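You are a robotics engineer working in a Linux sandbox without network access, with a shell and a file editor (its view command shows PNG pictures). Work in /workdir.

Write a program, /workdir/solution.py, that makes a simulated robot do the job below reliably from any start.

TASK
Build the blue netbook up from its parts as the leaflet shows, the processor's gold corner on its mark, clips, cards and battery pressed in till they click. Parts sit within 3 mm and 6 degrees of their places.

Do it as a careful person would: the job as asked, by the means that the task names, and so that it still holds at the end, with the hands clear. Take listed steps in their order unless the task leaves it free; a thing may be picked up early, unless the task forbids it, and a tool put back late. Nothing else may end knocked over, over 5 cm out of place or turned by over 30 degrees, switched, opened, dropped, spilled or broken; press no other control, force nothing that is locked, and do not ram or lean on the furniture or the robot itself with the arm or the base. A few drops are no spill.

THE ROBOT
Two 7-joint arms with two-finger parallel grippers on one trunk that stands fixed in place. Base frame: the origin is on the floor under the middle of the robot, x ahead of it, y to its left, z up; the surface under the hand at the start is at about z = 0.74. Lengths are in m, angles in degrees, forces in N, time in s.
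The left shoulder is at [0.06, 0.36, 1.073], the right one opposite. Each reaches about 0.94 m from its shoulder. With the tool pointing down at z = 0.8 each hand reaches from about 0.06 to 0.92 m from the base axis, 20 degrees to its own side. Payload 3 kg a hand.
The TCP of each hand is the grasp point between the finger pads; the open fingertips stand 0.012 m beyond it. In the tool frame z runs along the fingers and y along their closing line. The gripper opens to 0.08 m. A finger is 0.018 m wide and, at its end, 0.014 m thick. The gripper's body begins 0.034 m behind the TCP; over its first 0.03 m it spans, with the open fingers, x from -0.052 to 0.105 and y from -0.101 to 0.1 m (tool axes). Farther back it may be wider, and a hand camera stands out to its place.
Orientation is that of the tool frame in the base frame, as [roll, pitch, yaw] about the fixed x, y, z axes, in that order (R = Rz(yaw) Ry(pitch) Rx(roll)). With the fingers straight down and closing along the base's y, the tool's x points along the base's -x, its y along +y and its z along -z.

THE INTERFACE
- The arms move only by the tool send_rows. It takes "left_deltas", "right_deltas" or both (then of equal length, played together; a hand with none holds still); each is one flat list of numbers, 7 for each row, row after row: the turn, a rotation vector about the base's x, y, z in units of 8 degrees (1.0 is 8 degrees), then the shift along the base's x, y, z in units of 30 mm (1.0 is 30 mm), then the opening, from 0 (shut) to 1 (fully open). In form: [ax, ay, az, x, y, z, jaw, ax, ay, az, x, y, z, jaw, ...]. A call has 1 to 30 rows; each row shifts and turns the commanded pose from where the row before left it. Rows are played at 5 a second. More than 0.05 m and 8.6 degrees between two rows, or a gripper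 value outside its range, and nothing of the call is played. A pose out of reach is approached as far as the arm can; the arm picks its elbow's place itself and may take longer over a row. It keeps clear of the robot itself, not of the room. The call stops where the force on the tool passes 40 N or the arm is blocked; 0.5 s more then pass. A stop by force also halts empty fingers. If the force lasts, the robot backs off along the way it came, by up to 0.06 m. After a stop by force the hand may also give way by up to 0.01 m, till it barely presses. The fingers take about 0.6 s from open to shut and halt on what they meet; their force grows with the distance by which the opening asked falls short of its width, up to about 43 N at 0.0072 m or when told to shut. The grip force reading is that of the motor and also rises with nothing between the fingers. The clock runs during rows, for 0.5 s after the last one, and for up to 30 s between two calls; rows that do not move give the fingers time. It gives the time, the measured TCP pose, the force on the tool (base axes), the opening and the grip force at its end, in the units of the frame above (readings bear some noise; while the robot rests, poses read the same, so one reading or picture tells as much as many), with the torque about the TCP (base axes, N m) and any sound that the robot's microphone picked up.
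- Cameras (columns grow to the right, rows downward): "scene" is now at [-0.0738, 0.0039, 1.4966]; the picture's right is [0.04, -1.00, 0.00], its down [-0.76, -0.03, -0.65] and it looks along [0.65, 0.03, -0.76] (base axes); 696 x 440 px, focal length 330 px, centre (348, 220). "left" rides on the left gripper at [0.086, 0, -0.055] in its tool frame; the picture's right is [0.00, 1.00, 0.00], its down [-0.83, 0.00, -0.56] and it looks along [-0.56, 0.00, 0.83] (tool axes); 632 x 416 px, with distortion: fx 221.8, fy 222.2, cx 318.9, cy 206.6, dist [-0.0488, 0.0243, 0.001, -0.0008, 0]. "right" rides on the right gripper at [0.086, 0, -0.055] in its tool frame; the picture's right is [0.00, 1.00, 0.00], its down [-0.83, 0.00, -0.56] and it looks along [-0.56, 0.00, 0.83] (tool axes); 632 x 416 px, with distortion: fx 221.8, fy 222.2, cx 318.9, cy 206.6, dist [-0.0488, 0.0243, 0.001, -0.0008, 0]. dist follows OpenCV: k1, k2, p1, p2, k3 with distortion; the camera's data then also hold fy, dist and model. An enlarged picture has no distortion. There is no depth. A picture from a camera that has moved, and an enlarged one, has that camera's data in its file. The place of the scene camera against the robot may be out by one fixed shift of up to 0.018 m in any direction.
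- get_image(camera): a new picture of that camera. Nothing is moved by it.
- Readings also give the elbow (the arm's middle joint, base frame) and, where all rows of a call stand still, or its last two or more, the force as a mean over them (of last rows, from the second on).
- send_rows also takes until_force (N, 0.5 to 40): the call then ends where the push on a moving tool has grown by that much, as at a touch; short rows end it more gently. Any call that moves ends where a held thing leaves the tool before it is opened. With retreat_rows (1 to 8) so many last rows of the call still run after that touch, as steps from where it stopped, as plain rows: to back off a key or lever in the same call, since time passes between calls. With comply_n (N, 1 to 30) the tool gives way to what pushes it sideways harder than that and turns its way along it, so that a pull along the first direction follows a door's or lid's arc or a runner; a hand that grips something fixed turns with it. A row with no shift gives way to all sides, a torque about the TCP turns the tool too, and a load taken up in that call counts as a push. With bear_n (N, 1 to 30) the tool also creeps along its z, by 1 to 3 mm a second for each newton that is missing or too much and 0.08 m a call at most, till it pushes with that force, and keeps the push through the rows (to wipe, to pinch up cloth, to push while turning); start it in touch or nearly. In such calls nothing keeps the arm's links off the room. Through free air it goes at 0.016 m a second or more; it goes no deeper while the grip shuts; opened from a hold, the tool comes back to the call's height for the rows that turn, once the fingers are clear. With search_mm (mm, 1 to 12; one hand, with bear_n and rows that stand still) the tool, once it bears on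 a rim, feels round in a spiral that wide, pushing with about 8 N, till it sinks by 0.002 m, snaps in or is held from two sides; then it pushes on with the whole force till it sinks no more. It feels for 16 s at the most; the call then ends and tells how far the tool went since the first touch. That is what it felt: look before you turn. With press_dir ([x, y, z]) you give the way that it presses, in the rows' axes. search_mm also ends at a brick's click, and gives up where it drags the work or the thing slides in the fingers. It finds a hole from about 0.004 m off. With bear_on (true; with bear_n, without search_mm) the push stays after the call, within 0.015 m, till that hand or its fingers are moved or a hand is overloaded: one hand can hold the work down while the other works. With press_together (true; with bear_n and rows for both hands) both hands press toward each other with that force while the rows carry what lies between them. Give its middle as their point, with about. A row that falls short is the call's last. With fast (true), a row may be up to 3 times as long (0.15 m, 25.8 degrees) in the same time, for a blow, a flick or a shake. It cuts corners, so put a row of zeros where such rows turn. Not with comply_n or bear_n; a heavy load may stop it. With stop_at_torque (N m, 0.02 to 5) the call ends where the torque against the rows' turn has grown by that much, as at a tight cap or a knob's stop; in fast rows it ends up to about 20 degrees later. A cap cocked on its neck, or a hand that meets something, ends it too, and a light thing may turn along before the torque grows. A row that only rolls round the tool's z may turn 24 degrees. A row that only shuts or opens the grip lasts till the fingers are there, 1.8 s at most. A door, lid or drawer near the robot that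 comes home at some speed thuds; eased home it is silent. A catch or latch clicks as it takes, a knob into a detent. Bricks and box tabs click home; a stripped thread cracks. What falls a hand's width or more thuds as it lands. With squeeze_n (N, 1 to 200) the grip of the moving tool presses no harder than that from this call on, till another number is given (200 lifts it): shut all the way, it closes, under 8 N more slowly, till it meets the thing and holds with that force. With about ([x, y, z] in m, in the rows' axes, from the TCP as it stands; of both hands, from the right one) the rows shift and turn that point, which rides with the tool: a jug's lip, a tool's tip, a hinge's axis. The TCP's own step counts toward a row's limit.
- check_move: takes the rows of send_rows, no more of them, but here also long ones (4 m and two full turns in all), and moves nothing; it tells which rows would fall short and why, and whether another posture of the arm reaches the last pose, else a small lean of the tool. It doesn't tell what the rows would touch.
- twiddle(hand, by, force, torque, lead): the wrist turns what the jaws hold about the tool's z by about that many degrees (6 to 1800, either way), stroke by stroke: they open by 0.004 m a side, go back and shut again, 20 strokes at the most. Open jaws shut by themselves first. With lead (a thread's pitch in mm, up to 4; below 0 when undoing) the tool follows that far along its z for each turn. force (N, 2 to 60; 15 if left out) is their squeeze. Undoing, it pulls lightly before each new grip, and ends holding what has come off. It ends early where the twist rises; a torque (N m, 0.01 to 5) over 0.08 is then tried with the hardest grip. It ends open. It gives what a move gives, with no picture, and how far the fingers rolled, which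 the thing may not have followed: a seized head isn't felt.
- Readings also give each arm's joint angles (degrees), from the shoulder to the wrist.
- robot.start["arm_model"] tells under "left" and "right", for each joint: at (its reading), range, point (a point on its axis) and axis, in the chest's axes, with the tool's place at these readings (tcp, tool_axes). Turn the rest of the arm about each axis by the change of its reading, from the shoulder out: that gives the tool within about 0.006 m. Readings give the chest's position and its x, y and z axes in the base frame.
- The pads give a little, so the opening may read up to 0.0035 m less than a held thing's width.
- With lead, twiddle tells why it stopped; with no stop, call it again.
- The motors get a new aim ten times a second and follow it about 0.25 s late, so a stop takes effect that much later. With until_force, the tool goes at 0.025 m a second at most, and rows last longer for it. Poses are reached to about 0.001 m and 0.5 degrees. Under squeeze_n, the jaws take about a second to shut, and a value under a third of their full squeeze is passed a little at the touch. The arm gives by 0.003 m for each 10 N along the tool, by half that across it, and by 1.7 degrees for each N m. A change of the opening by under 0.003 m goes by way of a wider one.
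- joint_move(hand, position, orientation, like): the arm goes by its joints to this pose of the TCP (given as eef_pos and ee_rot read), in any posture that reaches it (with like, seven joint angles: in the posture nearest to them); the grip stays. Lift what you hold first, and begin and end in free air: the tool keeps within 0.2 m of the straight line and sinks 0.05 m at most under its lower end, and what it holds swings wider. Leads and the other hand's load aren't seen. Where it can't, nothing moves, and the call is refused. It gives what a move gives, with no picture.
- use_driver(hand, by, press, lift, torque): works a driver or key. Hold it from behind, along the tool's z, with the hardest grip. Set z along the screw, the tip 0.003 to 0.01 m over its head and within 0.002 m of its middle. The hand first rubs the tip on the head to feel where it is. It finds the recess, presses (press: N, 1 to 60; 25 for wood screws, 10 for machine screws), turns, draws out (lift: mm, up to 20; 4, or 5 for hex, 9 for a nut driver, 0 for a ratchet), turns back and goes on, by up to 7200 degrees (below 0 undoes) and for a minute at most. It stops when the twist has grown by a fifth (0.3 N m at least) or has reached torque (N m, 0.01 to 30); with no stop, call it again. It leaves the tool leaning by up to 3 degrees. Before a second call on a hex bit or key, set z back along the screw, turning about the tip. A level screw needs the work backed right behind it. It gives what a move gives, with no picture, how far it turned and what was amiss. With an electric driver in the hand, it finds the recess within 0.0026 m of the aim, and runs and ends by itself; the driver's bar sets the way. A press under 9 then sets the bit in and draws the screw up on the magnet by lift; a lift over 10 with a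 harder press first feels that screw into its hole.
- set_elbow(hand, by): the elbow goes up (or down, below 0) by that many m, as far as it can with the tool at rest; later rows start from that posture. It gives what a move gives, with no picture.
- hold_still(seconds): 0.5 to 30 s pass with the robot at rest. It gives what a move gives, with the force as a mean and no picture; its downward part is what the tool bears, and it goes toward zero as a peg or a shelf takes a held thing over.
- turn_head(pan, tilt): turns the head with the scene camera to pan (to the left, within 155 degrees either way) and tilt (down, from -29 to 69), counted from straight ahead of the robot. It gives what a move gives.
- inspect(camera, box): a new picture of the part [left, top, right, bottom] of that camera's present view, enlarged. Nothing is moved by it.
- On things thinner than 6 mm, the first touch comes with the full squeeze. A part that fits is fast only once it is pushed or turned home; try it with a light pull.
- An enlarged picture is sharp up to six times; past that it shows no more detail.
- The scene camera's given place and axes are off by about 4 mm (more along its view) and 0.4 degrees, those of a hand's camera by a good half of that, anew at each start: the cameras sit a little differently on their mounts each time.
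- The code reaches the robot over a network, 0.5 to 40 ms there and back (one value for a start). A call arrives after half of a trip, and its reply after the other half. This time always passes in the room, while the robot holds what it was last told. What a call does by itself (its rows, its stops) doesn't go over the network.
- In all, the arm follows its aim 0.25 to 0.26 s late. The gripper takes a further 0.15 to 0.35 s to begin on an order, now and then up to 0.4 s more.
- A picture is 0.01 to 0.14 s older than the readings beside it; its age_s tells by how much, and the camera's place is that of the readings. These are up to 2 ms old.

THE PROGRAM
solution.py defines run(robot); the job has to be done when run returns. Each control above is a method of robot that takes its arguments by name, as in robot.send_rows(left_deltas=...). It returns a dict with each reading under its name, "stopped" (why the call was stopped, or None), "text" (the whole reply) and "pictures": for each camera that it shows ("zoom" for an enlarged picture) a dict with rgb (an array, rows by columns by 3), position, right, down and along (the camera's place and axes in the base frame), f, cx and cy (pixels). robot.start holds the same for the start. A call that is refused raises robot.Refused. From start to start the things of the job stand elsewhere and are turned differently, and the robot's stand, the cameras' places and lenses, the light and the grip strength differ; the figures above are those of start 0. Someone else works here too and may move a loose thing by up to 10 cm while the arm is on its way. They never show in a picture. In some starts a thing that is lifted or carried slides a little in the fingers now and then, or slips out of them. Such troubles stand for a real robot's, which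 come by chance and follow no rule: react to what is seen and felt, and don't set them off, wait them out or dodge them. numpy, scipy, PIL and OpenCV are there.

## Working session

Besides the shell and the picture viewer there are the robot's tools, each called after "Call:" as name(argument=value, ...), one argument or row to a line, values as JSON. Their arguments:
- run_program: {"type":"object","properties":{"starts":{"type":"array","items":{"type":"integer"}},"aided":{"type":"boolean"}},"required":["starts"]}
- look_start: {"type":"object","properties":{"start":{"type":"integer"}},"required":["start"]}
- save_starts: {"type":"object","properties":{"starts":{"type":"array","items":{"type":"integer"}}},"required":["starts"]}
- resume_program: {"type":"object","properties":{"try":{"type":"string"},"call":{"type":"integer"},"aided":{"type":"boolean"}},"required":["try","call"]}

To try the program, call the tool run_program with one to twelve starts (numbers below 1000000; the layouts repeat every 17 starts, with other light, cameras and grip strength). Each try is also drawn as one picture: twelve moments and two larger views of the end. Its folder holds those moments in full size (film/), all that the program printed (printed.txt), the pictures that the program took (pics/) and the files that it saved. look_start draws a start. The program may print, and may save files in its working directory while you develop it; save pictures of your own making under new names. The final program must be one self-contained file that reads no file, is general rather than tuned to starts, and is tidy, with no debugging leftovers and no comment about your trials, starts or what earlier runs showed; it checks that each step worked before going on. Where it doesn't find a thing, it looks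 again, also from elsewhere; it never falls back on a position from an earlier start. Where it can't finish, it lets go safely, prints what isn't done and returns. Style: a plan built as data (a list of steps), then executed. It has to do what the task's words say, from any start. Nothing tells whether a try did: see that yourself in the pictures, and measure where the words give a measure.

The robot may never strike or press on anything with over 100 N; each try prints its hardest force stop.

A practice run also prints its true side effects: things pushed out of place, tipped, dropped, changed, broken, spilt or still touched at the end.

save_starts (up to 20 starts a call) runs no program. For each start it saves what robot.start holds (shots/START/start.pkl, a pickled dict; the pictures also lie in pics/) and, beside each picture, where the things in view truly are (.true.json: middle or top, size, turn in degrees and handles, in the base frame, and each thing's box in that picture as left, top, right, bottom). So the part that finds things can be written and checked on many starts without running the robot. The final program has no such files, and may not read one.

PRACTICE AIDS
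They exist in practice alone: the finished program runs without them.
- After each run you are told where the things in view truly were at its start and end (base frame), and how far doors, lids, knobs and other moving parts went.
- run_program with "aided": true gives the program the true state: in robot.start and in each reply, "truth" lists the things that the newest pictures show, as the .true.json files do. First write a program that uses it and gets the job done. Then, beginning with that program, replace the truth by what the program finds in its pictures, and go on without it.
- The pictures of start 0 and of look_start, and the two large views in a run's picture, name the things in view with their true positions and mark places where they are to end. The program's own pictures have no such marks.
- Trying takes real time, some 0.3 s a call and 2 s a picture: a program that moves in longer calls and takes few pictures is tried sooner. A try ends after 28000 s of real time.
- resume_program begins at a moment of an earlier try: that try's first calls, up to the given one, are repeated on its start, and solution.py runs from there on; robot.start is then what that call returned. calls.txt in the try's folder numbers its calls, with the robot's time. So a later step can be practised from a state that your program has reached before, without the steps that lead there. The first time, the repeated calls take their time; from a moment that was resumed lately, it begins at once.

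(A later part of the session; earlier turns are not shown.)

```bash
cd /workdir; mkdir -p w; python3 -c "
import cv2,numpy as np,pickle,json
ims=[]
for i in range(17):
    s=pickle.load(open(f'shots/{i}/start.pkl','rb'))
    im=s['pictures']['scene']['rgb'][40:340,60:640].copy()
    cv2.putText(im,str(i),(5,25),0,0.9,(255,255,0),2)
    ims.append(im)
    print(i,s['left_eef_pos'],s['right_eef_pos'],s['head pan, tilt'],s['chest position'],s['pictures']['scene']['position'],s['pictures']['scene']['f'],s['pictures']['left']['f'])
ims.append(ims[0]*0)
for k in range(2):
    g=np.vstack([np.hstack(ims[k*9+r*3:k*9+r*3+3]) for r in range(3)])
    cv2.imwrite(f'w/all{k}.png',g[:,:,::-1])
for i in range(17):
    th={}
    print('---',i)
    seen=[]
    for c in ['scene','left','right']:
        for t in json.load(open(f'shots/{i}/pics/000_{c}.true.json'))['things']:
            key=(t['name'],tuple(t['centre']))
            if key not in seen:
                seen.append(key)
                print('  ',t['name'],t['centre'],t['size'],t['yaw'],t['tilt'],t['foot_top_z'], {k:v for k,v in t.items() if k not in ('name','centre','size','yaw','tilt','foot_top_z','box')} or '')
"
```

```text
0 [0.5466, 0.2283, 0.9862] [0.54, -0.2577, 1.0264] [2.5, 49.2] [-0.0001, -0.0, 1.0729] [-0.0738  0.0039  1.4966] 329.8 221.8
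1 [0.4808, 0.1839, 1.0573] [0.472, -0.2187, 1.0203] [9.0, 48.7] [0.0, -0.0001, 1.0729] [-0.0742  0.0143  1.4974] 265.7 221.8
2 [0.613, 0.1714, 0.9982] [0.619, -0.2398, 1.0021] [2.1, 46.2] [0.0, -0.0001, 1.0729] [-0.0705  0.0034  1.5014] 327.7 221.8
3 [0.5463, 0.1681, 1.0578] [0.5485, -0.3395, 1.027] [0.6, 48.2] [0.0001, 0.0, 1.073] [-7.2600e-02  1.0000e-03  1.4983e+00] 344.3 221.8
4 [0.5309, 0.2308, 1.0447] [0.635, -0.2713, 1.0535] [10.9, 48.4] [0.0003, -0.0, 1.0729] [-0.0745  0.0172  1.4979] 276.6 221.8
5 [0.6721, 0.1285, 1.0069] [0.5642, -0.3933, 0.9985] [4.4, 50.8] [0.0, -0.0003, 1.0732] [-0.0758  0.0068  1.4942] 273.2 221.8
6 [0.4057, 0.0629, 1.0672] [0.5855, -0.3211, 1.0512] [7.7, 52.0] [-0.0002, -0.0001, 1.073] [-0.0778  0.0117  1.4924] 268.9 221.8
7 [0.5843, 0.1009, 1.0545] [0.4715, -0.2845, 1.0365] [1.5, 47.1] [-0.0001, -0.0001, 1.0732] [-0.0714  0.0024  1.4999] 273.4 221.8
8 [0.5111, 0.2298, 0.9836] [0.5411, -0.1789, 1.032] [5.3, 48.3] [-0.0001, 0.0001, 1.073] [-0.073   0.0085  1.4981] 361.6 221.8
9 [0.5088, 0.1179, 1.0755] [0.5451, -0.4039, 1.0112] [-3.9, 50.4] [0.0001, 0.0, 1.0729] [-0.0753 -0.0061  1.4948] 332.6 221.8
10 [0.6479, 0.0324, 0.9995] [0.4933, -0.3573, 1.032] [-8.1, 46.9] [0.0001, -0.0001, 1.073] [-0.0721 -0.0131  1.5004] 317.1 221.8
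11 [0.6325, 0.2098, 0.9791] [0.556, -0.3061, 1.0099] [4.0, 47.6] [-0.0001, 0.0, 1.073] [-0.0721  0.0063  1.4992] 262.5 221.8
12 [0.6236, 0.2013, 1.0494] [0.5772, -0.3295, 1.0403] [-2.3, 50.3] [-0.0001, -0.0001, 1.073] [-0.0751 -0.0037  1.4949] 280.2 221.8
13 [0.5635, 0.1353, 1.0213] [0.5086, -0.363, 1.0078] [-0.6, 46.3] [0.0001, 0.0, 1.0729] [-7.0400e-02 -1.0000e-03  1.5014e+00] 259.4 221.8
14 [0.4812, 0.0614, 1.0397] [0.5362, -0.354, 1.009] [0.5, 48.1] [-0.0001, -0.0, 1.0729] [-7.2500e-02  8.0000e-04  1.4984e+00] 300.4 221.8
15 [0.5306, 0.1326, 1.0542] [0.4218, -0.2957, 0.9856] [-4.5, 48.4] [-0.0002, -0.0, 1.0729] [-0.073  -0.0072  1.4979] 298.5 221.8
16 [0.529, 0.1719, 1.0457] [0.4773, -0.2075, 1.0796] [8.1, 51.7] [-0.0, 0.0, 1.073] [-0.0776  0.0123  1.4928] 326.9 221.8
--- 0
   blue netbook chassis [0.514, 0.105, 0.753] [0.27, 0.185, 0.027] -151.0 0 [0.74, 0.767] 
   green main board [0.73, 0.097, 0.758] [0.24, 0.056, 0.013] -92.0 0 [0.751, 0.764] 
   netbook processor [0.609, -0.142, 0.753] [0.03, 0.03, 0.004] -113.0 0 [0.751, 0.754] 
   blower fan [0.671, 0.388, 0.745] [0.053, 0.05, 0.01] 138.0 0 [0.74, 0.75] 
   blower fan [0.636, 0.297, 0.745] [0.053, 0.05, 0.01] -97.0 0 [0.74, 0.75] 
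   copper heat sink [0.507, 0.366, 0.746] [0.132, 0.112, 0.015] 6.0 5 [0.734, 0.759] 
   purple usb board [0.563, -0.248, 0.755] [0.046, 0.026, 0.007] -113.0 0 [0.751, 0.758] 
   yellow clock cell [0.586, -0.195, 0.753] [0.02, 0.02, 0.004] -113.0 0 [0.751, 0.755] 
   grey netbook speaker [0.72, -0.181, 0.745] [0.048, 0.022, 0.01] 168.0 0 [0.74, 0.75] 
   grey netbook speaker [0.822, -0.213, 0.745] [0.048, 0.022, 0.01] 136.0 0 [0.74, 0.75] 
   red retaining clip [0.739, -0.138, 0.743] [0.012, 0.012, 0.006] 15.0 0 [0.74, 0.746] 
   red retaining clip [0.716, -0.049, 0.743] [0.012, 0.012, 0.006] 76.0 0 [0.74, 0.746] 
   blue memory module [0.5, -0.106, 0.753] [0.068, 0.03, 0.004] -113.0 0 [0.751, 0.755] 
   blue memory module [0.463, -0.193, 0.753] [0.068, 0.03, 0.004] -113.0 0 [0.751, 0.755] 
   black storage card [0.554, -0.126, 0.753] [0.042, 0.022, 0.004] -113.0 0 [0.751, 0.755] 
   red wireless card [0.518, -0.209, 0.753] [0.03, 0.022, 0.004] -113.0 0 [0.751, 0.755] 
--- 1
   blue netbook chassis [0.54, 0.058, 0.753] [0.27, 0.185, 0.027] -84.0 0 [0.74, 0.767] 
   green main board [0.753, 0.05, 0.758] [0.24, 0.056, 0.013] -88.0 0 [0.751, 0.764] 
   netbook processor [0.612, -0.15, 0.753] [0.03, 0.03, 0.004] -65.0 0 [0.751, 0.754] 
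   blower fan [0.717, 0.357, 0.745] [0.053, 0.05, 0.01] 108.0 0 [0.74, 0.75] 
   blower fan [0.699, 0.22, 0.745] [0.053, 0.05, 0.01] -87.0 0 [0.74, 0.75] 
   copper heat sink [0.559, 0.341, 0.75] [0.132, 0.112, 0.015] -25.0 2 [0.74, 0.759] 
   purple usb board [0.661, -0.255, 0.755] [0.046, 0.026, 0.007] -65.0 0 [0.751, 0.758] 
   yellow clock cell [0.636, -0.202, 0.753] [0.02, 0.02, 0.004] -65.0 0 [0.751, 0.755] 
   grey netbook speaker [0.769, -0.244, 0.745] [0.048, 0.022, 0.01] -151.0 0 [0.74, 0.75] 
   grey netbook speaker [0.846, -0.266, 0.745] [0.048, 0.022, 0.01] 109.0 0 [0.74, 0.75] 
   red retaining clip [0.867, -0.338, 0.743] [0.012, 0.012, 0.006] -35.0 0 [0.74, 0.746] 
   red retaining clip [0.758, -0.164, 0.743] [0.012, 0.012, 0.006] 83.0 0 [0.74, 0.746] 
   blue memory module [0.513, -0.209, 0.753] [0.068, 0.03, 0.004] -65.0 0 [0.751, 0.755] 
   blue memory module [0.553, -0.294, 0.753] [0.068, 0.03, 0.004] -65.0 0 [0.751, 0.755] 
   black storage card [0.564, -0.182, 0.753] [0.042, 0.022, 0.004] -65.0 0 [0.751, 0.755] 
   red wireless card [0.602, -0.263, 0.753] [0.03, 0.022, 0.004] -65.0 0 [0.751, 0.755] 
--- 2
   blue netbook chassis [0.631, 0.058, 0.753] [0.27, 0.185, 0.027] -91.0 0 [0.74, 0.767] 
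   green main board [0.795, 0.306, 0.758] [0.24, 0.056, 0.013] -90.0 0 [0.751, 0.764] 
   netbook processor [0.658, -0.138, 0.753] [0.03, 0.03, 0.004] -87.0 0 [0.751, 0.754] 
   blower fan [0.904, 0.335, 0.745] [0.053, 0.05, 0.01] -74.0 0 [0.74, 0.75] 
   blower fan [0.725, 0.275, 0.745] [0.053, 0.05, 0.01] -84.0 0 [0.74, 0.75] 
   copper heat sink [0.588, 0.31, 0.746] [0.132, 0.112, 0.015] 31.0 5 [0.734, 0.759] 
   purple usb board [0.664, -0.254, 0.755] [0.046, 0.026, 0.007] -87.0 0 [0.751, 0.758] 
   yellow clock cell [0.661, -0.196, 0.753] [0.02, 0.02, 0.004] -87.0 0 [0.751, 0.755] 
   grey netbook speaker [0.792, -0.195, 0.745] [0.048, 0.022, 0.01] -79.0 0 [0.74, 0.75] 
   grey netbook speaker [0.803, -0.108, 0.745] [0.048, 0.022, 0.01] -20.0 0 [0.74, 0.75] 
   red retaining clip [0.563, -0.311, 0.743] [0.012, 0.012, 0.006] -100.0 0 [0.74, 0.746] 
   blue memory module [0.545, -0.155, 0.753] [0.068, 0.03, 0.004] -87.0 0 [0.751, 0.755] 
   blue memory module [0.549, -0.249, 0.753] [0.068, 0.03, 0.004] -87.0 0 [0.751, 0.755] 
   black storage card [0.601, -0.149, 0.753] [0.042, 0.022, 0.004] -87.0 0 [0.751, 0.755] 
   red wireless card [0.606, -0.239, 0.753] [0.03, 0.022, 0.004] -87.0 0 [0.751, 0.755] 
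   slim netbook battery [0.817, 0.295, 0.745] [0.15, 0.052, 0.011] -90.0 0 [0.74, 0.751] 
--- 3
   blue netbook chassis [0.539, 0.035, 0.753] [0.27, 0.185, 0.027] 159.0 0 [0.74, 0.767] 
   green main board [0.767, -0.089, 0.755] [0.24, 0.056, 0.013] -101.0 3 [0.742, 0.767] 
   netbook processor [0.69, -0.144, 0.753] [0.03, 0.03, 0.004] -89.0 0 [0.751, 0.754] 
   blower fan [0.734, 0.39, 0.745] [0.053, 0.05, 0.01] 95.0 0 [0.74, 0.75] 
   blower fan [0.736, 0.236, 0.745] [0.053, 0.05, 0.01] -70.0 0 [0.74, 0.75] 
   copper heat sink [0.558, 0.277, 0.75] [0.132, 0.112, 0.015] -106.0 0 [0.743, 0.758] 
   purple usb board [0.693, -0.26, 0.755] [0.046, 0.026, 0.007] -89.0 0 [0.751, 0.758] 
   yellow clock cell [0.692, -0.202, 0.753] [0.02, 0.02, 0.004] -89.0 0 [0.751, 0.755] 
   grey netbook speaker [0.815, -0.27, 0.745] [0.048, 0.022, 0.01] -138.0 0 [0.74, 0.75] 
   grey netbook speaker [0.827, -0.342, 0.745] [0.048, 0.022, 0.01] -86.0 0 [0.74, 0.75] 
   red retaining clip [0.435, -0.23, 0.743] [0.012, 0.012, 0.006] -103.0 0 [0.74, 0.746] 
   red retaining clip [0.85, -0.186, 0.743] [0.012, 0.012, 0.006] -179.0 0 [0.74, 0.746] 
   blue memory module [0.576, -0.158, 0.753] [0.068, 0.03, 0.004] -89.0 0 [0.751, 0.755] 
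   blue memory module [0.579, -0.252, 0.753] [0.068, 0.03, 0.004] -89.0 0 [0.751, 0.755] 
   black storage card [0.633, -0.154, 0.753] [0.042, 0.022, 0.004] -89.0 0 [0.751, 0.755] 
   red wireless card [0.636, -0.244, 0.753] [0.03, 0.022, 0.004] -89.0 0 [0.751, 0.755] 
--- 4
   blue netbook chassis [0.588, 0.1, 0.753] [0.27, 0.185, 0.027] -90.0 0 [0.74, 0.767] 
   green main board [0.746, 0.248, 0.758] [0.24, 0.056, 0.013] -97.0 0 [0.751, 0.764] 
   netbook processor [0.659, -0.108, 0.753] [0.03, 0.03, 0.004] -100.0 0 [0.751, 0.754] 
   blower fan [0.686, 0.457, 0.745] [0.053, 0.05, 0.01] 173.0 0 [0.74, 0.75] 
   blower fan [0.703, 0.292, 0.745] [0.053, 0.05, 0.01] -103.0 0 [0.74, 0.75] 
   copper heat sink [0.472, 0.387, 0.745] [0.132, 0.112, 0.015] -89.0 7 [0.731, 0.759] 
   purple usb board [0.639, -0.222, 0.755] [0.046, 0.026, 0.007] -100.0 0 [0.751, 0.758] 
   yellow clock cell [0.649, -0.165, 0.753] [0.02, 0.02, 0.004] -100.0 0 [0.751, 0.755] 
   grey netbook speaker [0.788, -0.12, 0.745] [0.048, 0.022, 0.01] 179.0 0 [0.74, 0.75] 
   grey netbook speaker [0.804, -0.268, 0.745] [0.048, 0.022, 0.01] -129.0 0 [0.74, 0.75] 
   red retaining clip [0.458, 0.118, 0.743] [0.012, 0.012, 0.006] 91.0 0 [0.74, 0.746] 
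   red retaining clip [0.85, -0.184, 0.743] [0.012, 0.012, 0.006] 126.0 0 [0.74, 0.746] 
   blue memory module [0.545, -0.098, 0.753] [0.068, 0.03, 0.004] -100.0 0 [0.751, 0.755] 
   blue memory module [0.529, -0.191, 0.753] [0.068, 0.03, 0.004] -100.0 0 [0.751, 0.755] 
   black storage card [0.602, -0.106, 0.753] [0.042, 0.022, 0.004] -100.0 0 [0.751, 0.755] 
   red wireless card [0.586, -0.194, 0.753] [0.03, 0.022, 0.004] -100.0 0 [0.751, 0.755] 
--- 5
   blue netbook chassis [0.5, 0.038, 0.753] [0.27, 0.185, 0.027] -164.0 0 [0.74, 0.767] 
   green main board [0.717, 0.084, 0.754] [0.24, 0.056, 0.013] 92.0 16 [0.74, 0.768] 
   netbook processor [0.635, -0.169, 0.753] [0.03, 0.03, 0.004] -83.0 0 [0.751, 0.754] 
   blower fan [0.67, 0.396, 0.745] [0.053, 0.05, 0.01] -161.0 0 [0.74, 0.75] 
   blower fan [0.664, 0.282, 0.745] [0.053, 0.05, 0.01] -61.0 0 [0.74, 0.75] 
   copper heat sink [0.514, 0.331, 0.746] [0.132, 0.112, 0.015] -135.0 5 [0.734, 0.759] 
   purple usb board [0.648, -0.284, 0.755] [0.046, 0.026, 0.007] -83.0 0 [0.751, 0.758] 
   yellow clock cell [0.641, -0.226, 0.753] [0.02, 0.02, 0.004] -83.0 0 [0.751, 0.755] 
   grey netbook speaker [0.726, -0.221, 0.745] [0.048, 0.022, 0.01] 23.0 0 [0.74, 0.75] 
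   grey netbook speaker [0.832, -0.27, 0.745] [0.048, 0.022, 0.01] -10.0 0 [0.74, 0.75] 
   red retaining clip [0.437, -0.123, 0.743] [0.012, 0.012, 0.006] 74.0 0 [0.74, 0.746] 
   red retaining clip [0.779, -0.219, 0.743] [0.012, 0.012, 0.006] -66.0 0 [0.74, 0.746] 
   blue memory module [0.523, -0.193, 0.753] [0.068, 0.03, 0.004] -83.0 0 [0.751, 0.755] 
   blue memory module [0.533, -0.286, 0.753] [0.068, 0.03, 0.004] -83.0 0 [0.751, 0.755] 
   black storage card [0.579, -0.183, 0.753] [0.042, 0.022, 0.004] -83.0 0 [0.751, 0.755] 
   red wireless card [0.589, -0.273, 0.753] [0.03, 0.022, 0.004] -83.0 0 [0.751, 0.755] 
--- 6
   blue netbook chassis [0.553, 0.061, 0.753] [0.27, 0.185, 0.027] 1.0 0 [0.74, 0.767] 
   green main board [0.475, -0.111, 0.747] [0.24, 0.056, 0.013] 179.0 0 [0.74, 0.753] 
   netbook processor [0.607, -0.196, 0.753] [0.03, 0.03, 0.004] -88.0 0 [0.751, 0.754] 
   blower fan [0.676, 0.308, 0.745] [0.053, 0.05, 0.01] -111.0 0 [0.74, 0.75] 
   blower fan [0.666, 0.209, 0.745] [0.053, 0.05, 0.01] -76.0 0 [0.74, 0.75] 
   copper heat sink [0.501, 0.278, 0.746] [0.132, 0.112, 0.015] 80.0 5 [0.734, 0.759] 
   purple usb board [0.61, -0.312, 0.755] [0.046, 0.026, 0.007] -88.0 0 [0.751, 0.758] 
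   yellow clock cell [0.609, -0.254, 0.753] [0.02, 0.02, 0.004] -88.0 0 [0.751, 0.755] 
   grey netbook speaker [0.65, -0.103, 0.745] [0.048, 0.022, 0.01] 96.0 0 [0.74, 0.75] 
   grey netbook speaker [0.849, -0.338, 0.745] [0.048, 0.022, 0.01] 99.0 0 [0.74, 0.75] 
   red retaining clip [0.43, -0.251, 0.743] [0.012, 0.012, 0.006] 12.0 0 [0.74, 0.746] 
   red retaining clip [0.417, -0.165, 0.743] [0.012, 0.012, 0.006] 104.0 0 [0.74, 0.746] 
   blue memory module [0.494, -0.21, 0.753] [0.068, 0.03, 0.004] -88.0 0 [0.751, 0.755] 
   blue memory module [0.496, -0.304, 0.753] [0.068, 0.03, 0.004] -88.0 0 [0.751, 0.755] 
   black storage card [0.551, -0.205, 0.753] [0.042, 0.022, 0.004] -88.0 0 [0.751, 0.755] 
   red wireless card [0.553, -0.295, 0.753] [0.03, 0.022, 0.004] -88.0 0 [0.751, 0.755] 
--- 7
   blue netbook chassis [0.564, 0.014, 0.753] [0.27, 0.185, 0.027] -88.0 0 [0.74, 0.767] 
   green main board [0.761, 0.011, 0.758] [0.24, 0.056, 0.013] -85.0 0 [0.751, 0.764] 
   netbook processor [0.657, -0.17, 0.753] [0.03, 0.03, 0.004] -90.0 0 [0.751, 0.754] 
   blower fan [0.663, 0.34, 0.745] [0.053, 0.05, 0.01] 22.0 0 [0.74, 0.75] 
   blower fan [0.662, 0.259, 0.745] [0.053, 0.05, 0.01] -77.0 0 [0.74, 0.75] 
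   copper heat sink [0.518, 0.288, 0.75] [0.132, 0.112, 0.015] -25.0 2 [0.74, 0.76] 
   purple usb board [0.656, -0.286, 0.755] [0.046, 0.026, 0.007] -90.0 0 [0.751, 0.758] 
   yellow clock cell [0.657, -0.228, 0.753] [0.02, 0.02, 0.004] -90.0 0 [0.751, 0.755] 
   grey netbook speaker [0.746, -0.357, 0.745] [0.048, 0.022, 0.01] 163.0 0 [0.74, 0.75] 
   grey netbook speaker [0.873, -0.247, 0.745] [0.048, 0.022, 0.01] -116.0 0 [0.74, 0.75] 
   red retaining clip [0.72, -0.312, 0.743] [0.012, 0.012, 0.006] 154.0 0 [0.74, 0.746] 
   red retaining clip [0.728, -0.161, 0.743] [0.012, 0.012, 0.006] -52.0 0 [0.74, 0.746] 
   blue memory module [0.543, -0.181, 0.753] [0.068, 0.03, 0.004] -90.0 0 [0.751, 0.755] 
   blue memory module [0.542, -0.275, 0.753] [0.068, 0.03, 0.004] -90.0 0 [0.751, 0.755] 
   black storage card [0.6, -0.178, 0.753] [0.042, 0.022, 0.004] -90.0 0 [0.751, 0.755] 
   red wireless card [0.599, -0.268, 0.753] [0.03, 0.022, 0.004] -90.0 0 [0.751, 0.755] 
--- 8
   blue netbook chassis [0.553, 0.11, 0.753] [0.27, 0.185, 0.027] -96.0 0 [0.74, 0.767] 
   green main board [0.748, 0.116, 0.758] [0.24, 0.056, 0.013] 78.0 0 [0.751, 0.764] 
   netbook processor [0.687, -0.118, 0.753] [0.03, 0.03, 0.004] -86.0 0 [0.751, 0.754] 
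   blower fan [0.857, 0.384, 0.745] [0.053, 0.05, 0.01] 21.0 0 [0.74, 0.75] 
   blower fan [0.666, 0.346, 0.745] [0.053, 0.05, 0.01] -95.0 0 [0.74, 0.75] 
   copper heat sink [0.498, 0.376, 0.749] [0.132, 0.112, 0.015] -93.0 2 [0.739, 0.758] 
   purple usb board [0.695, -0.234, 0.755] [0.046, 0.026, 0.007] -86.0 0 [0.751, 0.758] 
   yellow clock cell [0.691, -0.176, 0.753] [0.02, 0.02, 0.004] -86.0 0 [0.751, 0.755] 
   grey netbook speaker [0.822, -0.192, 0.745] [0.048, 0.022, 0.01] -73.0 0 [0.74, 0.75] 
   grey netbook speaker [0.749, -0.005, 0.745] [0.048, 0.022, 0.01] 174.0 0 [0.74, 0.75] 
   red retaining clip [0.689, -0.065, 0.743] [0.012, 0.012, 0.006] 172.0 0 [0.74, 0.746] 
   red retaining clip [0.382, -0.054, 0.743] [0.012, 0.012, 0.006] -162.0 0 [0.74, 0.746] 
   blue memory module [0.574, -0.138, 0.753] [0.068, 0.03, 0.004] -86.0 0 [0.751, 0.755] 
   blue memory module [0.581, -0.232, 0.753] [0.068, 0.03, 0.004] -86.0 0 [0.751, 0.755] 
   black storage card [0.631, -0.131, 0.753] [0.042, 0.022, 0.004] -86.0 0 [0.751, 0.755] 
   red wireless card [0.637, -0.22, 0.753] [0.03, 0.022, 0.004] -86.0 0 [0.751, 0.755] 
--- 9
   blue netbook chassis [0.455, 0.01, 0.753] [0.27, 0.185, 0.027] 176.0 0 [0.74, 0.767] 
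   green main board [0.734, 0.029, 0.758] [0.24, 0.056, 0.013] -101.0 0 [0.751, 0.764] 
   netbook processor [0.656, -0.152, 0.753] [0.03, 0.03, 0.004] -90.0 0 [0.751, 0.754] 
   blower fan [0.673, 0.281, 0.745] [0.053, 0.05, 0.01] 151.0 0 [0.74, 0.75] 
   blower fan [0.637, 0.172, 0.745] [0.053, 0.05, 0.01] -88.0 0 [0.74, 0.75] 
   copper heat sink [0.429, 0.256, 0.749] [0.132, 0.112, 0.015] -15.0 2 [0.739, 0.758] 
   purple usb board [0.657, -0.268, 0.755] [0.046, 0.026, 0.007] -90.0 0 [0.751, 0.758] 
   yellow clock cell [0.657, -0.21, 0.753] [0.02, 0.02, 0.004] -90.0 0 [0.751, 0.755] 
   grey netbook speaker [0.403, -0.157, 0.745] [0.048, 0.022, 0.01] 121.0 0 [0.74, 0.75] 
   grey netbook speaker [0.812, -0.35, 0.745] [0.048, 0.022, 0.01] -108.0 0 [0.74, 0.75] 
   red retaining clip [0.698, -0.37, 0.743] [0.012, 0.012, 0.006] -152.0 0 [0.74, 0.746] 
   red retaining clip [0.635, -0.08, 0.743] [0.012, 0.012, 0.006] -44.0 0 [0.74, 0.746] 
   blue memory module [0.542, -0.164, 0.753] [0.068, 0.03, 0.004] -90.0 0 [0.751, 0.755] 
   blue memory module [0.543, -0.258, 0.753] [0.068, 0.03, 0.004] -90.0 0 [0.751, 0.755] 
   black storage card [0.599, -0.161, 0.753] [0.042, 0.022, 0.004] -90.0 0 [0.751, 0.755] 
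   red wireless card [0.6, -0.251, 0.753] [0.03, 0.022, 0.004] -90.0 0 [0.751, 0.755] 
--- 10
   blue netbook chassis [0.567, -0.09, 0.753] [0.27, 0.185, 0.027] -7.0 0 [0.74, 0.767] 
   green main board [0.862, -0.092, 0.758] [0.24, 0.056, 0.013] -93.0 0 [0.751, 0.764] 
   netbook processor [0.719, -0.281, 0.753] [0.03, 0.03, 0.004] -86.0 0 [0.751, 0.754] 
   blower fan [0.781, 0.208, 0.745] [0.053, 0.05, 0.01] -102.0 0 [0.74, 0.75] 
   blower fan [0.773, 0.091, 0.745] [0.053, 0.05, 0.01] -87.0 0 [0.74, 0.75] 
   copper heat sink [0.642, 0.182, 0.746] [0.132, 0.112, 0.015] -97.0 5 [0.734, 0.759] 
   purple usb board [0.726, -0.396, 0.755] [0.046, 0.026, 0.007] -86.0 0 [0.751, 0.758] 
   yellow clock cell [0.722, -0.338, 0.753] [0.02, 0.02, 0.004] -86.0 0 [0.751, 0.755] 
   grey netbook speaker [0.758, -0.077, 0.745] [0.048, 0.022, 0.01] -172.0 0 [0.74, 0.75] 
   grey netbook speaker [0.806, -0.394, 0.745] [0.048, 0.022, 0.01] -143.0 0 [0.74, 0.75] 
   red retaining clip [0.524, -0.393, 0.743] [0.012, 0.012, 0.006] -104.0 0 [0.74, 0.746] 
   red retaining clip [0.762, -0.142, 0.743] [0.012, 0.012, 0.006] 101.0 0 [0.74, 0.746] 
   blue memory module [0.606, -0.299, 0.753] [0.068, 0.03, 0.004] -86.0 0 [0.751, 0.755] 
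   blue memory module [0.612, -0.393, 0.753] [0.068, 0.03, 0.004] -86.0 0 [0.751, 0.755] 
   black storage card [0.662, -0.292, 0.753] [0.042, 0.022, 0.004] -86.0 0 [0.751, 0.755] 
   red wireless card [0.668, -0.382, 0.753] [0.03, 0.022, 0.004] -86.0 0 [0.751, 0.755] 
--- 11
   blue netbook chassis [0.594, 0.098, 0.753] [0.27, 0.185, 0.027] -86.0 0 [0.74, 0.767] 
   green main board [0.756, 0.104, 0.758] [0.24, 0.056, 0.013] -95.0 0 [0.751, 0.764] 
   netbook processor [0.635, -0.124, 0.753] [0.03, 0.03, 0.004] -86.0 0 [0.751, 0.754] 
   blower fan [0.641, 0.426, 0.745] [0.053, 0.05, 0.01] -77.0 0 [0.74, 0.75] 
   blower fan [0.668, 0.301, 0.745] [0.053, 0.05, 0.01] -102.0 0 [0.74, 0.75] 
   copper heat sink [0.487, 0.387, 0.746] [0.132, 0.112, 0.015] -172.0 6 [0.733, 0.759] 
   purple usb board [0.644, -0.239, 0.755] [0.046, 0.026, 0.007] -86.0 0 [0.751, 0.758] 
   yellow clock cell [0.64, -0.181, 0.753] [0.02, 0.02, 0.004] -86.0 0 [0.751, 0.755] 
   grey netbook speaker [0.746, -0.136, 0.745] [0.048, 0.022, 0.01] -17.0 0 [0.74, 0.75] 
   grey netbook speaker [0.876, -0.209, 0.745] [0.048, 0.022, 0.01] 101.0 0 [0.74, 0.75] 
   red retaining clip [0.83, -0.202, 0.743] [0.012, 0.012, 0.006] -58.0 0 [0.74, 0.746] 
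   red retaining clip [0.75, -0.24, 0.743] [0.012, 0.012, 0.006] 97.0 0 [0.74, 0.746] 
   blue memory module [0.523, -0.143, 0.753] [0.068, 0.03, 0.004] -86.0 0 [0.751, 0.755] 
   blue memory module [0.53, -0.237, 0.753] [0.068, 0.03, 0.004] -86.0 0 [0.751, 0.755] 
   black storage card [0.579, -0.136, 0.753] [0.042, 0.022, 0.004] -86.0 0 [0.751, 0.755] 
   red wireless card [0.586, -0.226, 0.753] [0.03, 0.022, 0.004] -86.0 0 [0.751, 0.755] 
--- 12
   blue netbook chassis [0.547, 0.049, 0.753] [0.27, 0.185, 0.027] -179.0 0 [0.74, 0.767] 
   green main board [0.791, -0.021, 0.758] [0.24, 0.056, 0.013] -85.0 0 [0.751, 0.764] 
   netbook processor [0.66, -0.096, 0.753] [0.03, 0.03, 0.004] -81.0 0 [0.751, 0.754] 
   blower fan [0.642, 0.294, 0.745] [0.053, 0.05, 0.01] -102.0 0 [0.74, 0.75] 
   blower fan [0.785, 0.194, 0.745] [0.053, 0.05, 0.01] -85.0 0 [0.74, 0.75] 
   copper heat sink [0.433, 0.238, 0.747] [0.132, 0.112, 0.015] -89.0 4 [0.736, 0.758] 
   purple usb board [0.678, -0.21, 0.755] [0.046, 0.026, 0.007] -81.0 0 [0.751, 0.758] 
   yellow clock cell [0.669, -0.153, 0.753] [0.02, 0.02, 0.004] -81.0 0 [0.751, 0.755] 
   grey netbook speaker [0.851, -0.189, 0.745] [0.048, 0.022, 0.01] 174.0 0 [0.74, 0.75] 
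   grey netbook speaker [0.767, -0.276, 0.745] [0.048, 0.022, 0.01] 34.0 0 [0.74, 0.75] 
   red retaining clip [0.775, -0.167, 0.743] [0.012, 0.012, 0.006] 32.0 0 [0.74, 0.746] 
   red retaining clip [0.511, -0.286, 0.743] [0.012, 0.012, 0.006] -70.0 0 [0.74, 0.746] 
   blue memory module [0.549, -0.124, 0.753] [0.068, 0.03, 0.004] -81.0 0 [0.751, 0.755] 
   blue memory module [0.564, -0.217, 0.753] [0.068, 0.03, 0.004] -81.0 0 [0.751, 0.755] 
   black storage card [0.605, -0.112, 0.753] [0.042, 0.022, 0.004] -81.0 0 [0.751, 0.755] 
   red wireless card [0.619, -0.201, 0.753] [0.03, 0.022, 0.004] -81.0 0 [0.751, 0.755] 
--- 13
   blue netbook chassis [0.636, -0.002, 0.753] [0.27, 0.185, 0.027] -92.0 0 [0.74, 0.767] 
   green main board [0.802, -0.014, 0.758] [0.24, 0.056, 0.013] -85.0 0 [0.751, 0.764] 
   netbook processor [0.717, -0.213, 0.753] [0.03, 0.03, 0.004] -95.0 0 [0.751, 0.754] 
   blower fan [0.731, 0.285, 0.745] [0.053, 0.05, 0.01] -118.0 0 [0.74, 0.75] 
   blower fan [0.71, 0.195, 0.745] [0.053, 0.05, 0.01] -113.0 0 [0.74, 0.75] 
   copper heat sink [0.538, 0.275, 0.747] [0.132, 0.112, 0.015] 126.0 5 [0.735, 0.759] 
   purple usb board [0.707, -0.329, 0.755] [0.046, 0.026, 0.007] -95.0 0 [0.751, 0.758] 
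   yellow clock cell [0.712, -0.271, 0.753] [0.02, 0.02, 0.004] -95.0 0 [0.751, 0.755] 
   grey netbook speaker [0.452, -0.079, 0.745] [0.048, 0.022, 0.01] -180.0 0 [0.74, 0.75] 
   grey netbook speaker [0.839, -0.275, 0.745] [0.048, 0.022, 0.01] -149.0 0 [0.74, 0.75] 
   red retaining clip [0.479, -0.19, 0.743] [0.012, 0.012, 0.006] 106.0 0 [0.74, 0.746] 
   red retaining clip [0.462, -0.119, 0.743] [0.012, 0.012, 0.006] 148.0 0 [0.74, 0.746] 
   blue memory module [0.603, -0.214, 0.753] [0.068, 0.03, 0.004] -95.0 0 [0.751, 0.755] 
   blue memory module [0.594, -0.308, 0.753] [0.068, 0.03, 0.004] -95.0 0 [0.751, 0.755] 
   black storage card [0.66, -0.216, 0.753] [0.042, 0.022, 0.004] -95.0 0 [0.751, 0.755] 
   red wireless card [0.652, -0.306, 0.753] [0.03, 0.022, 0.004] -95.0 0 [0.751, 0.755] 
--- 14
   blue netbook chassis [0.561, -0.045, 0.753] [0.27, 0.185, 0.027] 90.0 0 [0.74, 0.767] 
   green main board [0.742, 0.06, 0.758] [0.24, 0.056, 0.013] 95.0 0 [0.751, 0.764] 
   netbook processor [0.612, -0.236, 0.753] [0.03, 0.03, 0.004] -89.0 0 [0.751, 0.754] 
   blower fan [0.674, 0.23, 0.745] [0.053, 0.05, 0.01] -152.0 0 [0.74, 0.75] 
   blower fan [0.684, 0.149, 0.745] [0.053, 0.05, 0.01] -83.0 0 [0.74, 0.75] 
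   copper heat sink [0.488, 0.209, 0.75] [0.132, 0.112, 0.015] -50.0 0 [0.743, 0.758] 
   purple usb board [0.615, -0.352, 0.755] [0.046, 0.026, 0.007] -89.0 0 [0.751, 0.758] 
   yellow clock cell [0.614, -0.294, 0.753] [0.02, 0.02, 0.004] -89.0 0 [0.751, 0.755] 
   grey netbook speaker [0.696, -0.26, 0.745] [0.048, 0.022, 0.01] -105.0 0 [0.74, 0.75] 
   grey netbook speaker [0.73, -0.358, 0.745] [0.048, 0.022, 0.01] -125.0 0 [0.74, 0.75] 
   red retaining clip [0.684, -0.175, 0.743] [0.012, 0.012, 0.006] 159.0 0 [0.74, 0.746] 
   red retaining clip [0.535, -0.437, 0.743] [0.012, 0.012, 0.006] -171.0 0 [0.74, 0.746] 
   blue memory module [0.499, -0.25, 0.753] [0.068, 0.03, 0.004] -89.0 0 [0.751, 0.755] 
   blue memory module [0.501, -0.344, 0.753] [0.068, 0.03, 0.004] -89.0 0 [0.751, 0.755] 
   black storage card [0.556, -0.245, 0.753] [0.042, 0.022, 0.004] -89.0 0 [0.751, 0.755] 
   red wireless card [0.558, -0.335, 0.753] [0.03, 0.022, 0.004] -89.0 0 [0.751, 0.755] 
--- 15
   blue netbook chassis [0.566, -0.047, 0.753] [0.27, 0.185, 0.027] 27.0 0 [0.74, 0.767] 
   green main board [0.8, 0.136, 0.758] [0.24, 0.056, 0.013] -88.0 0 [0.751, 0.764] 
   netbook processor [0.659, -0.261, 0.753] [0.03, 0.03, 0.004] -74.0 0 [0.751, 0.754] 
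   blower fan [0.777, 0.3, 0.745] [0.053, 0.05, 0.01] 6.0 0 [0.74, 0.75] 
   blower fan [0.718, 0.189, 0.745] [0.053, 0.05, 0.01] -75.0 0 [0.74, 0.75] 
   copper heat sink [0.599, 0.248, 0.745] [0.132, 0.112, 0.015] 0.0 3 [0.734, 0.755] 
   purple usb board [0.692, -0.372, 0.755] [0.046, 0.026, 0.007] -74.0 0 [0.751, 0.758] 
   yellow clock cell [0.675, -0.317, 0.753] [0.02, 0.02, 0.004] -74.0 0 [0.751, 0.755] 
   grey netbook speaker [0.774, -0.356, 0.745] [0.048, 0.022, 0.01] 86.0 0 [0.74, 0.75] 
   grey netbook speaker [0.825, -0.254, 0.745] [0.048, 0.022, 0.01] 84.0 0 [0.74, 0.75] 
   red retaining clip [0.84, -0.3, 0.743] [0.012, 0.012, 0.006] -178.0 0 [0.74, 0.746] 
   red retaining clip [0.782, -0.243, 0.743] [0.012, 0.012, 0.006] -28.0 0 [0.74, 0.746] 
   blue memory module [0.553, -0.304, 0.753] [0.068, 0.03, 0.004] -74.0 0 [0.751, 0.755] 
   blue memory module [0.579, -0.394, 0.753] [0.068, 0.03, 0.004] -74.0 0 [0.751, 0.755] 
   black storage card [0.607, -0.285, 0.753] [0.042, 0.022, 0.004] -74.0 0 [0.751, 0.755] 
   red wireless card [0.632, -0.371, 0.753] [0.03, 0.022, 0.004] -74.0 0 [0.751, 0.755] 
--- 16
   blue netbook chassis [0.43, 0.093, 0.753] [0.27, 0.185, 0.027] 3.0 0 [0.74, 0.767] 
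   green main board [0.706, 0.063, 0.758] [0.24, 0.056, 0.013] -94.0 0 [0.751, 0.764] 
   netbook processor [0.621, -0.117, 0.753] [0.03, 0.03, 0.004] -97.0 0 [0.751, 0.754] 
   blower fan [0.682, 0.373, 0.745] [0.053, 0.05, 0.01] 146.0 0 [0.74, 0.75] 
   blower fan [0.693, 0.236, 0.745] [0.053, 0.05, 0.01] -81.0 0 [0.74, 0.75] 
   copper heat sink [0.552, 0.349, 0.749] [0.132, 0.112, 0.015] -15.0 2 [0.74, 0.758] 
   purple usb board [0.607, -0.232, 0.755] [0.046, 0.026, 0.007] -97.0 0 [0.751, 0.758] 
   yellow clock cell [0.614, -0.175, 0.753] [0.02, 0.02, 0.004] -97.0 0 [0.751, 0.755] 
   grey netbook speaker [0.774, -0.226, 0.745] [0.048, 0.022, 0.01] 18.0 0 [0.74, 0.75] 
   grey netbook speaker [0.731, -0.115, 0.745] [0.048, 0.022, 0.01] -75.0 0 [0.74, 0.75] 
   red retaining clip [0.735, -0.279, 0.743] [0.012, 0.012, 0.006] -107.0 0 [0.74, 0.746] 
   red retaining clip [0.823, -0.207, 0.743] [0.012, 0.012, 0.006] -179.0 0 [0.74, 0.746] 
   blue memory module [0.506, -0.114, 0.753] [0.068, 0.03, 0.004] -97.0 0 [0.751, 0.755] 
   blue memory module [0.495, -0.208, 0.753] [0.068, 0.03, 0.004] -97.0 0 [0.751, 0.755] 
   black storage card [0.563, -0.118, 0.753] [0.042, 0.022, 0.004] -97.0 0 [0.751, 0.755] 
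   red wireless card [0.552, -0.208, 0.753] [0.03, 0.022, 0.004] -97.0 0 [0.751, 0.755] 
```

View /workdir/w/all0.png

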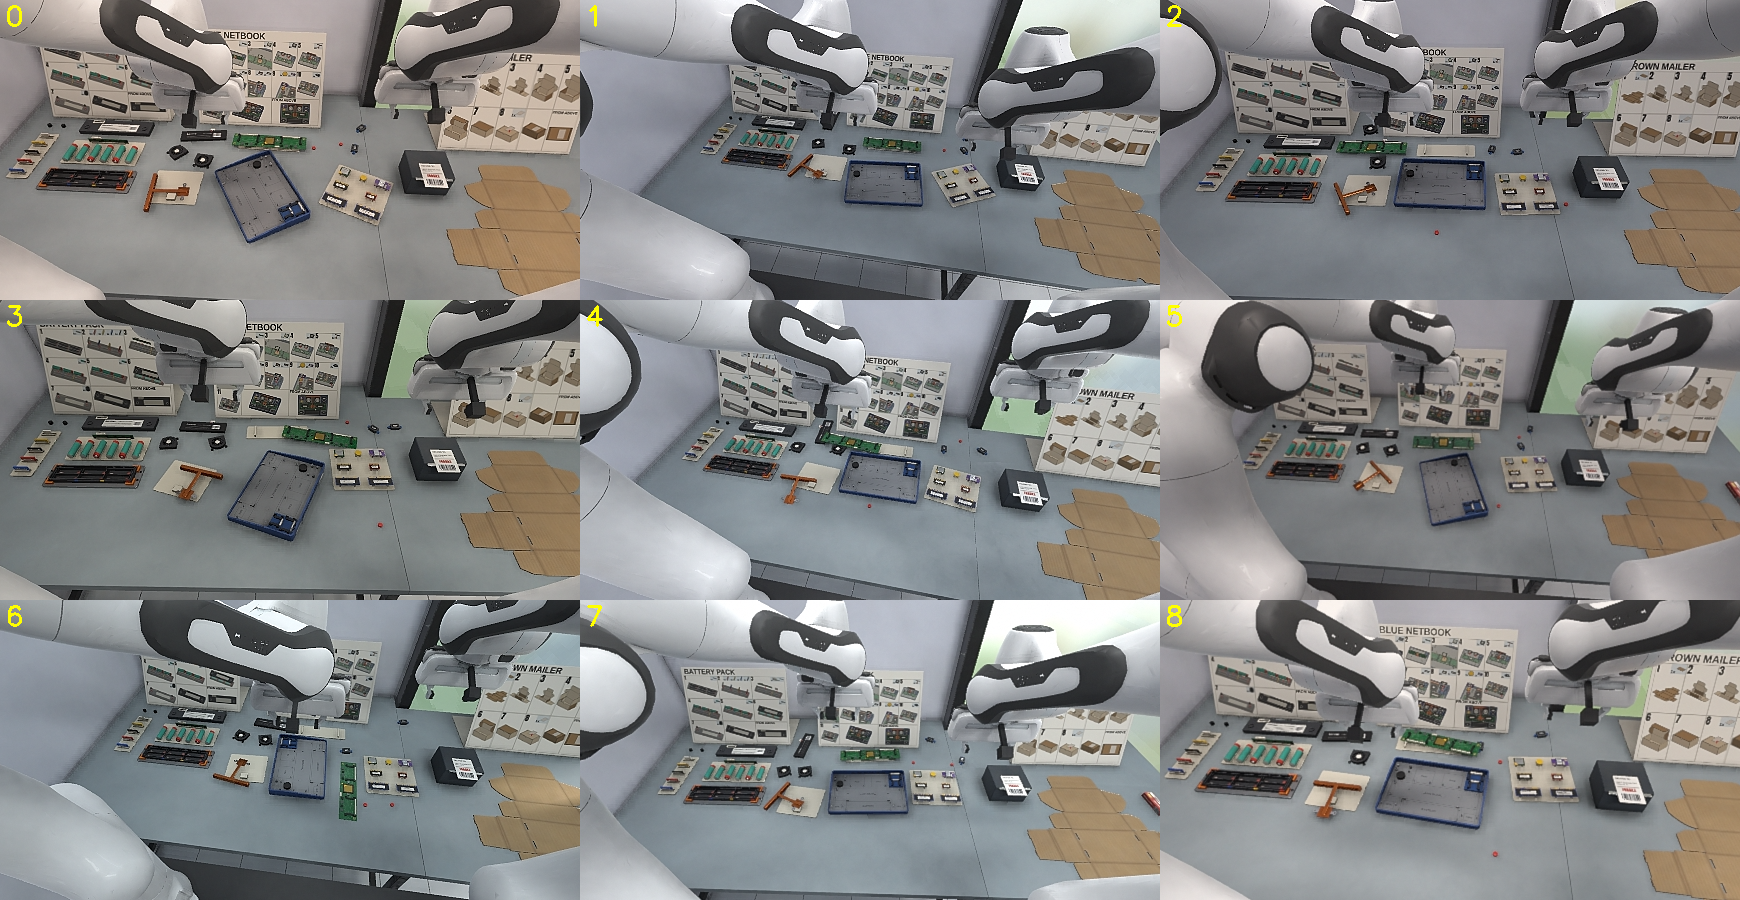

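View /workdir/w/all1.png

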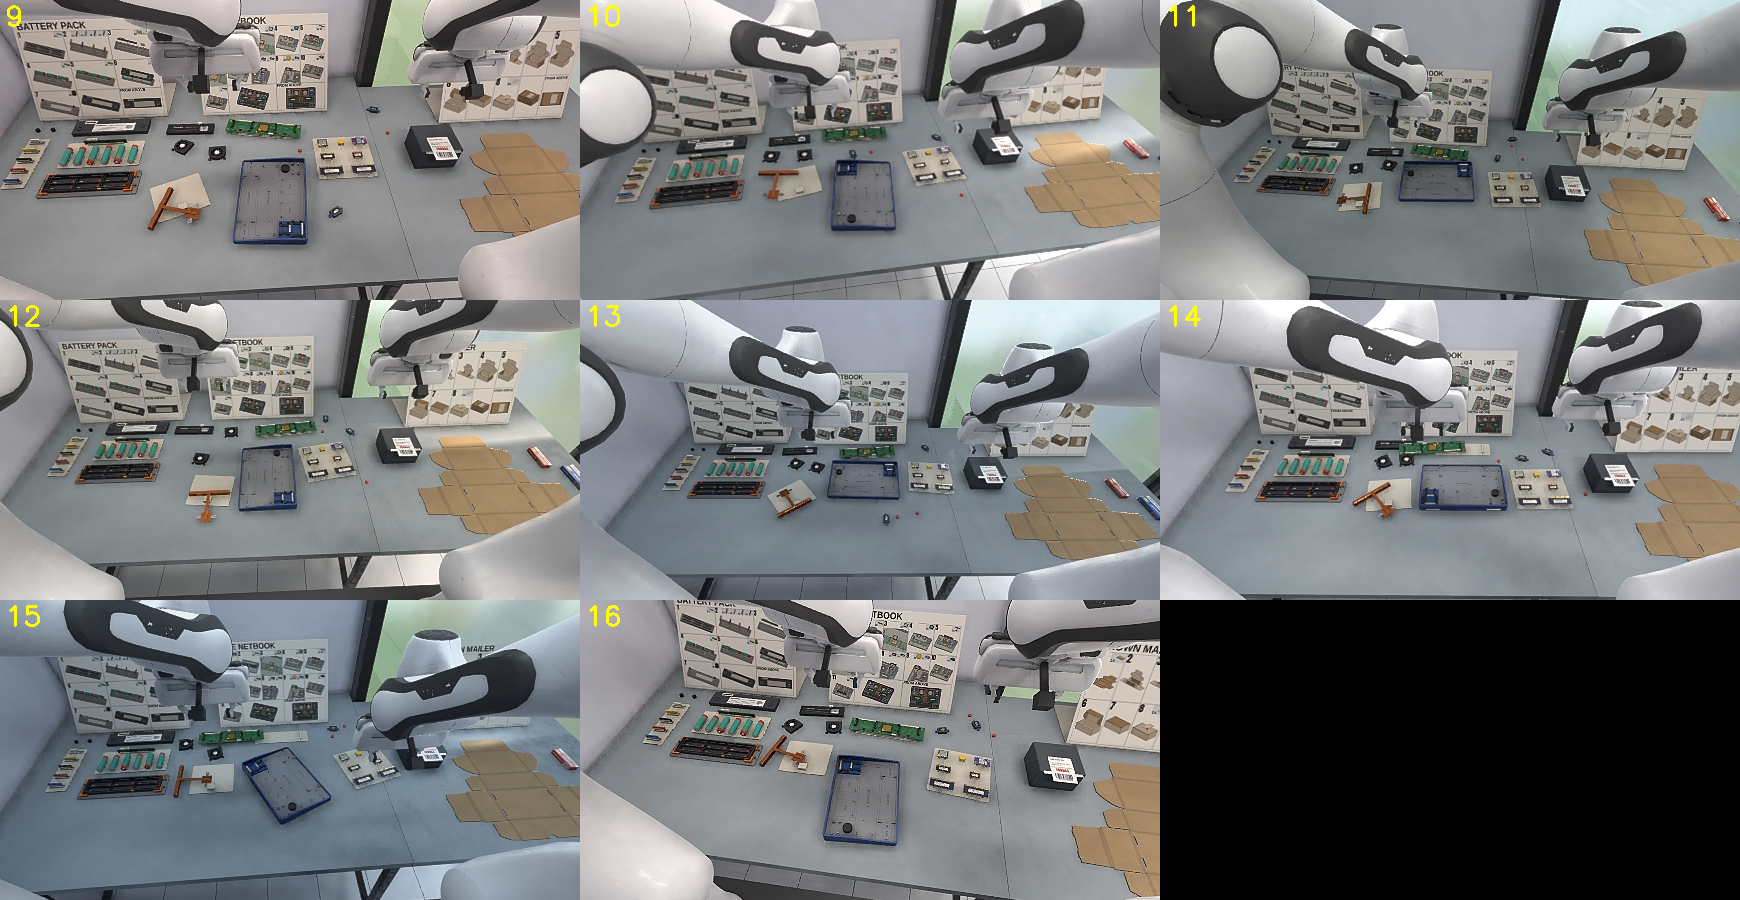

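```bash
cd /workdir; cat > solution.py <<'EOF'
import numpy as np, time, pickle
from scipy.spatial.transform import Rotation as Rot
def pose(r,h):
    return np.array(r[h+'_eef_pos']), Rot.from_euler('xyz',r[h+'_ee_rot'],degrees=True)
def run(robot):
    st={'r':robot.start}
    def move(h,p,rpy,jaw=1.0):
        p0,R0=pose(st['r'],h)
        R1=Rot.from_euler('xyz',rpy,degrees=True)
        rv=(R1*R0.inv()).as_rotvec(degrees=True); d=np.array(p)-p0
        n=int(max(1,np.ceil(np.linalg.norm(d)/0.04),np.ceil(np.linalg.norm(rv)/8)))
        row=list(rv/n/8)+list(d/n/0.03)+[jaw]
        t=time.time()
        st['r']=robot.send_rows(**{h+'_deltas':row*n})
        print(time.time()-t, st['r'].keys(), st['r']['pictures'].keys())
        print(st['r']['text'])
    move('left',[0.45,0.45,1.05],[180,0,180])
    move('right',[0.45,-0.45,1.05],[180,0,180])
    t=time.time()
    r=robot.get_image(camera='scene'); print(time.time()-t, r['text'])
    t=time.time()
    r=robot.inspect(camera='scene',box=[245,60,400,175]); print(time.time()-t, r['text'], {k:(v if k!='rgb' else v.shape) for k,v in r['pictures']['zoom'].items()})
    r=robot.inspect(camera='scene',box=[190,160,470,300])
    move('left',[0.62,0.16,1.0],[180,-35,180])
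    r=robot.get_image(camera='left')
    r=robot.inspect(camera='left',box=[160,100,480,310]); print(r['text'], {k:(v if k!='rgb' else v.shape) for k,v in r['pictures']['zoom'].items()})
EOF
```

```text
(no output)
```

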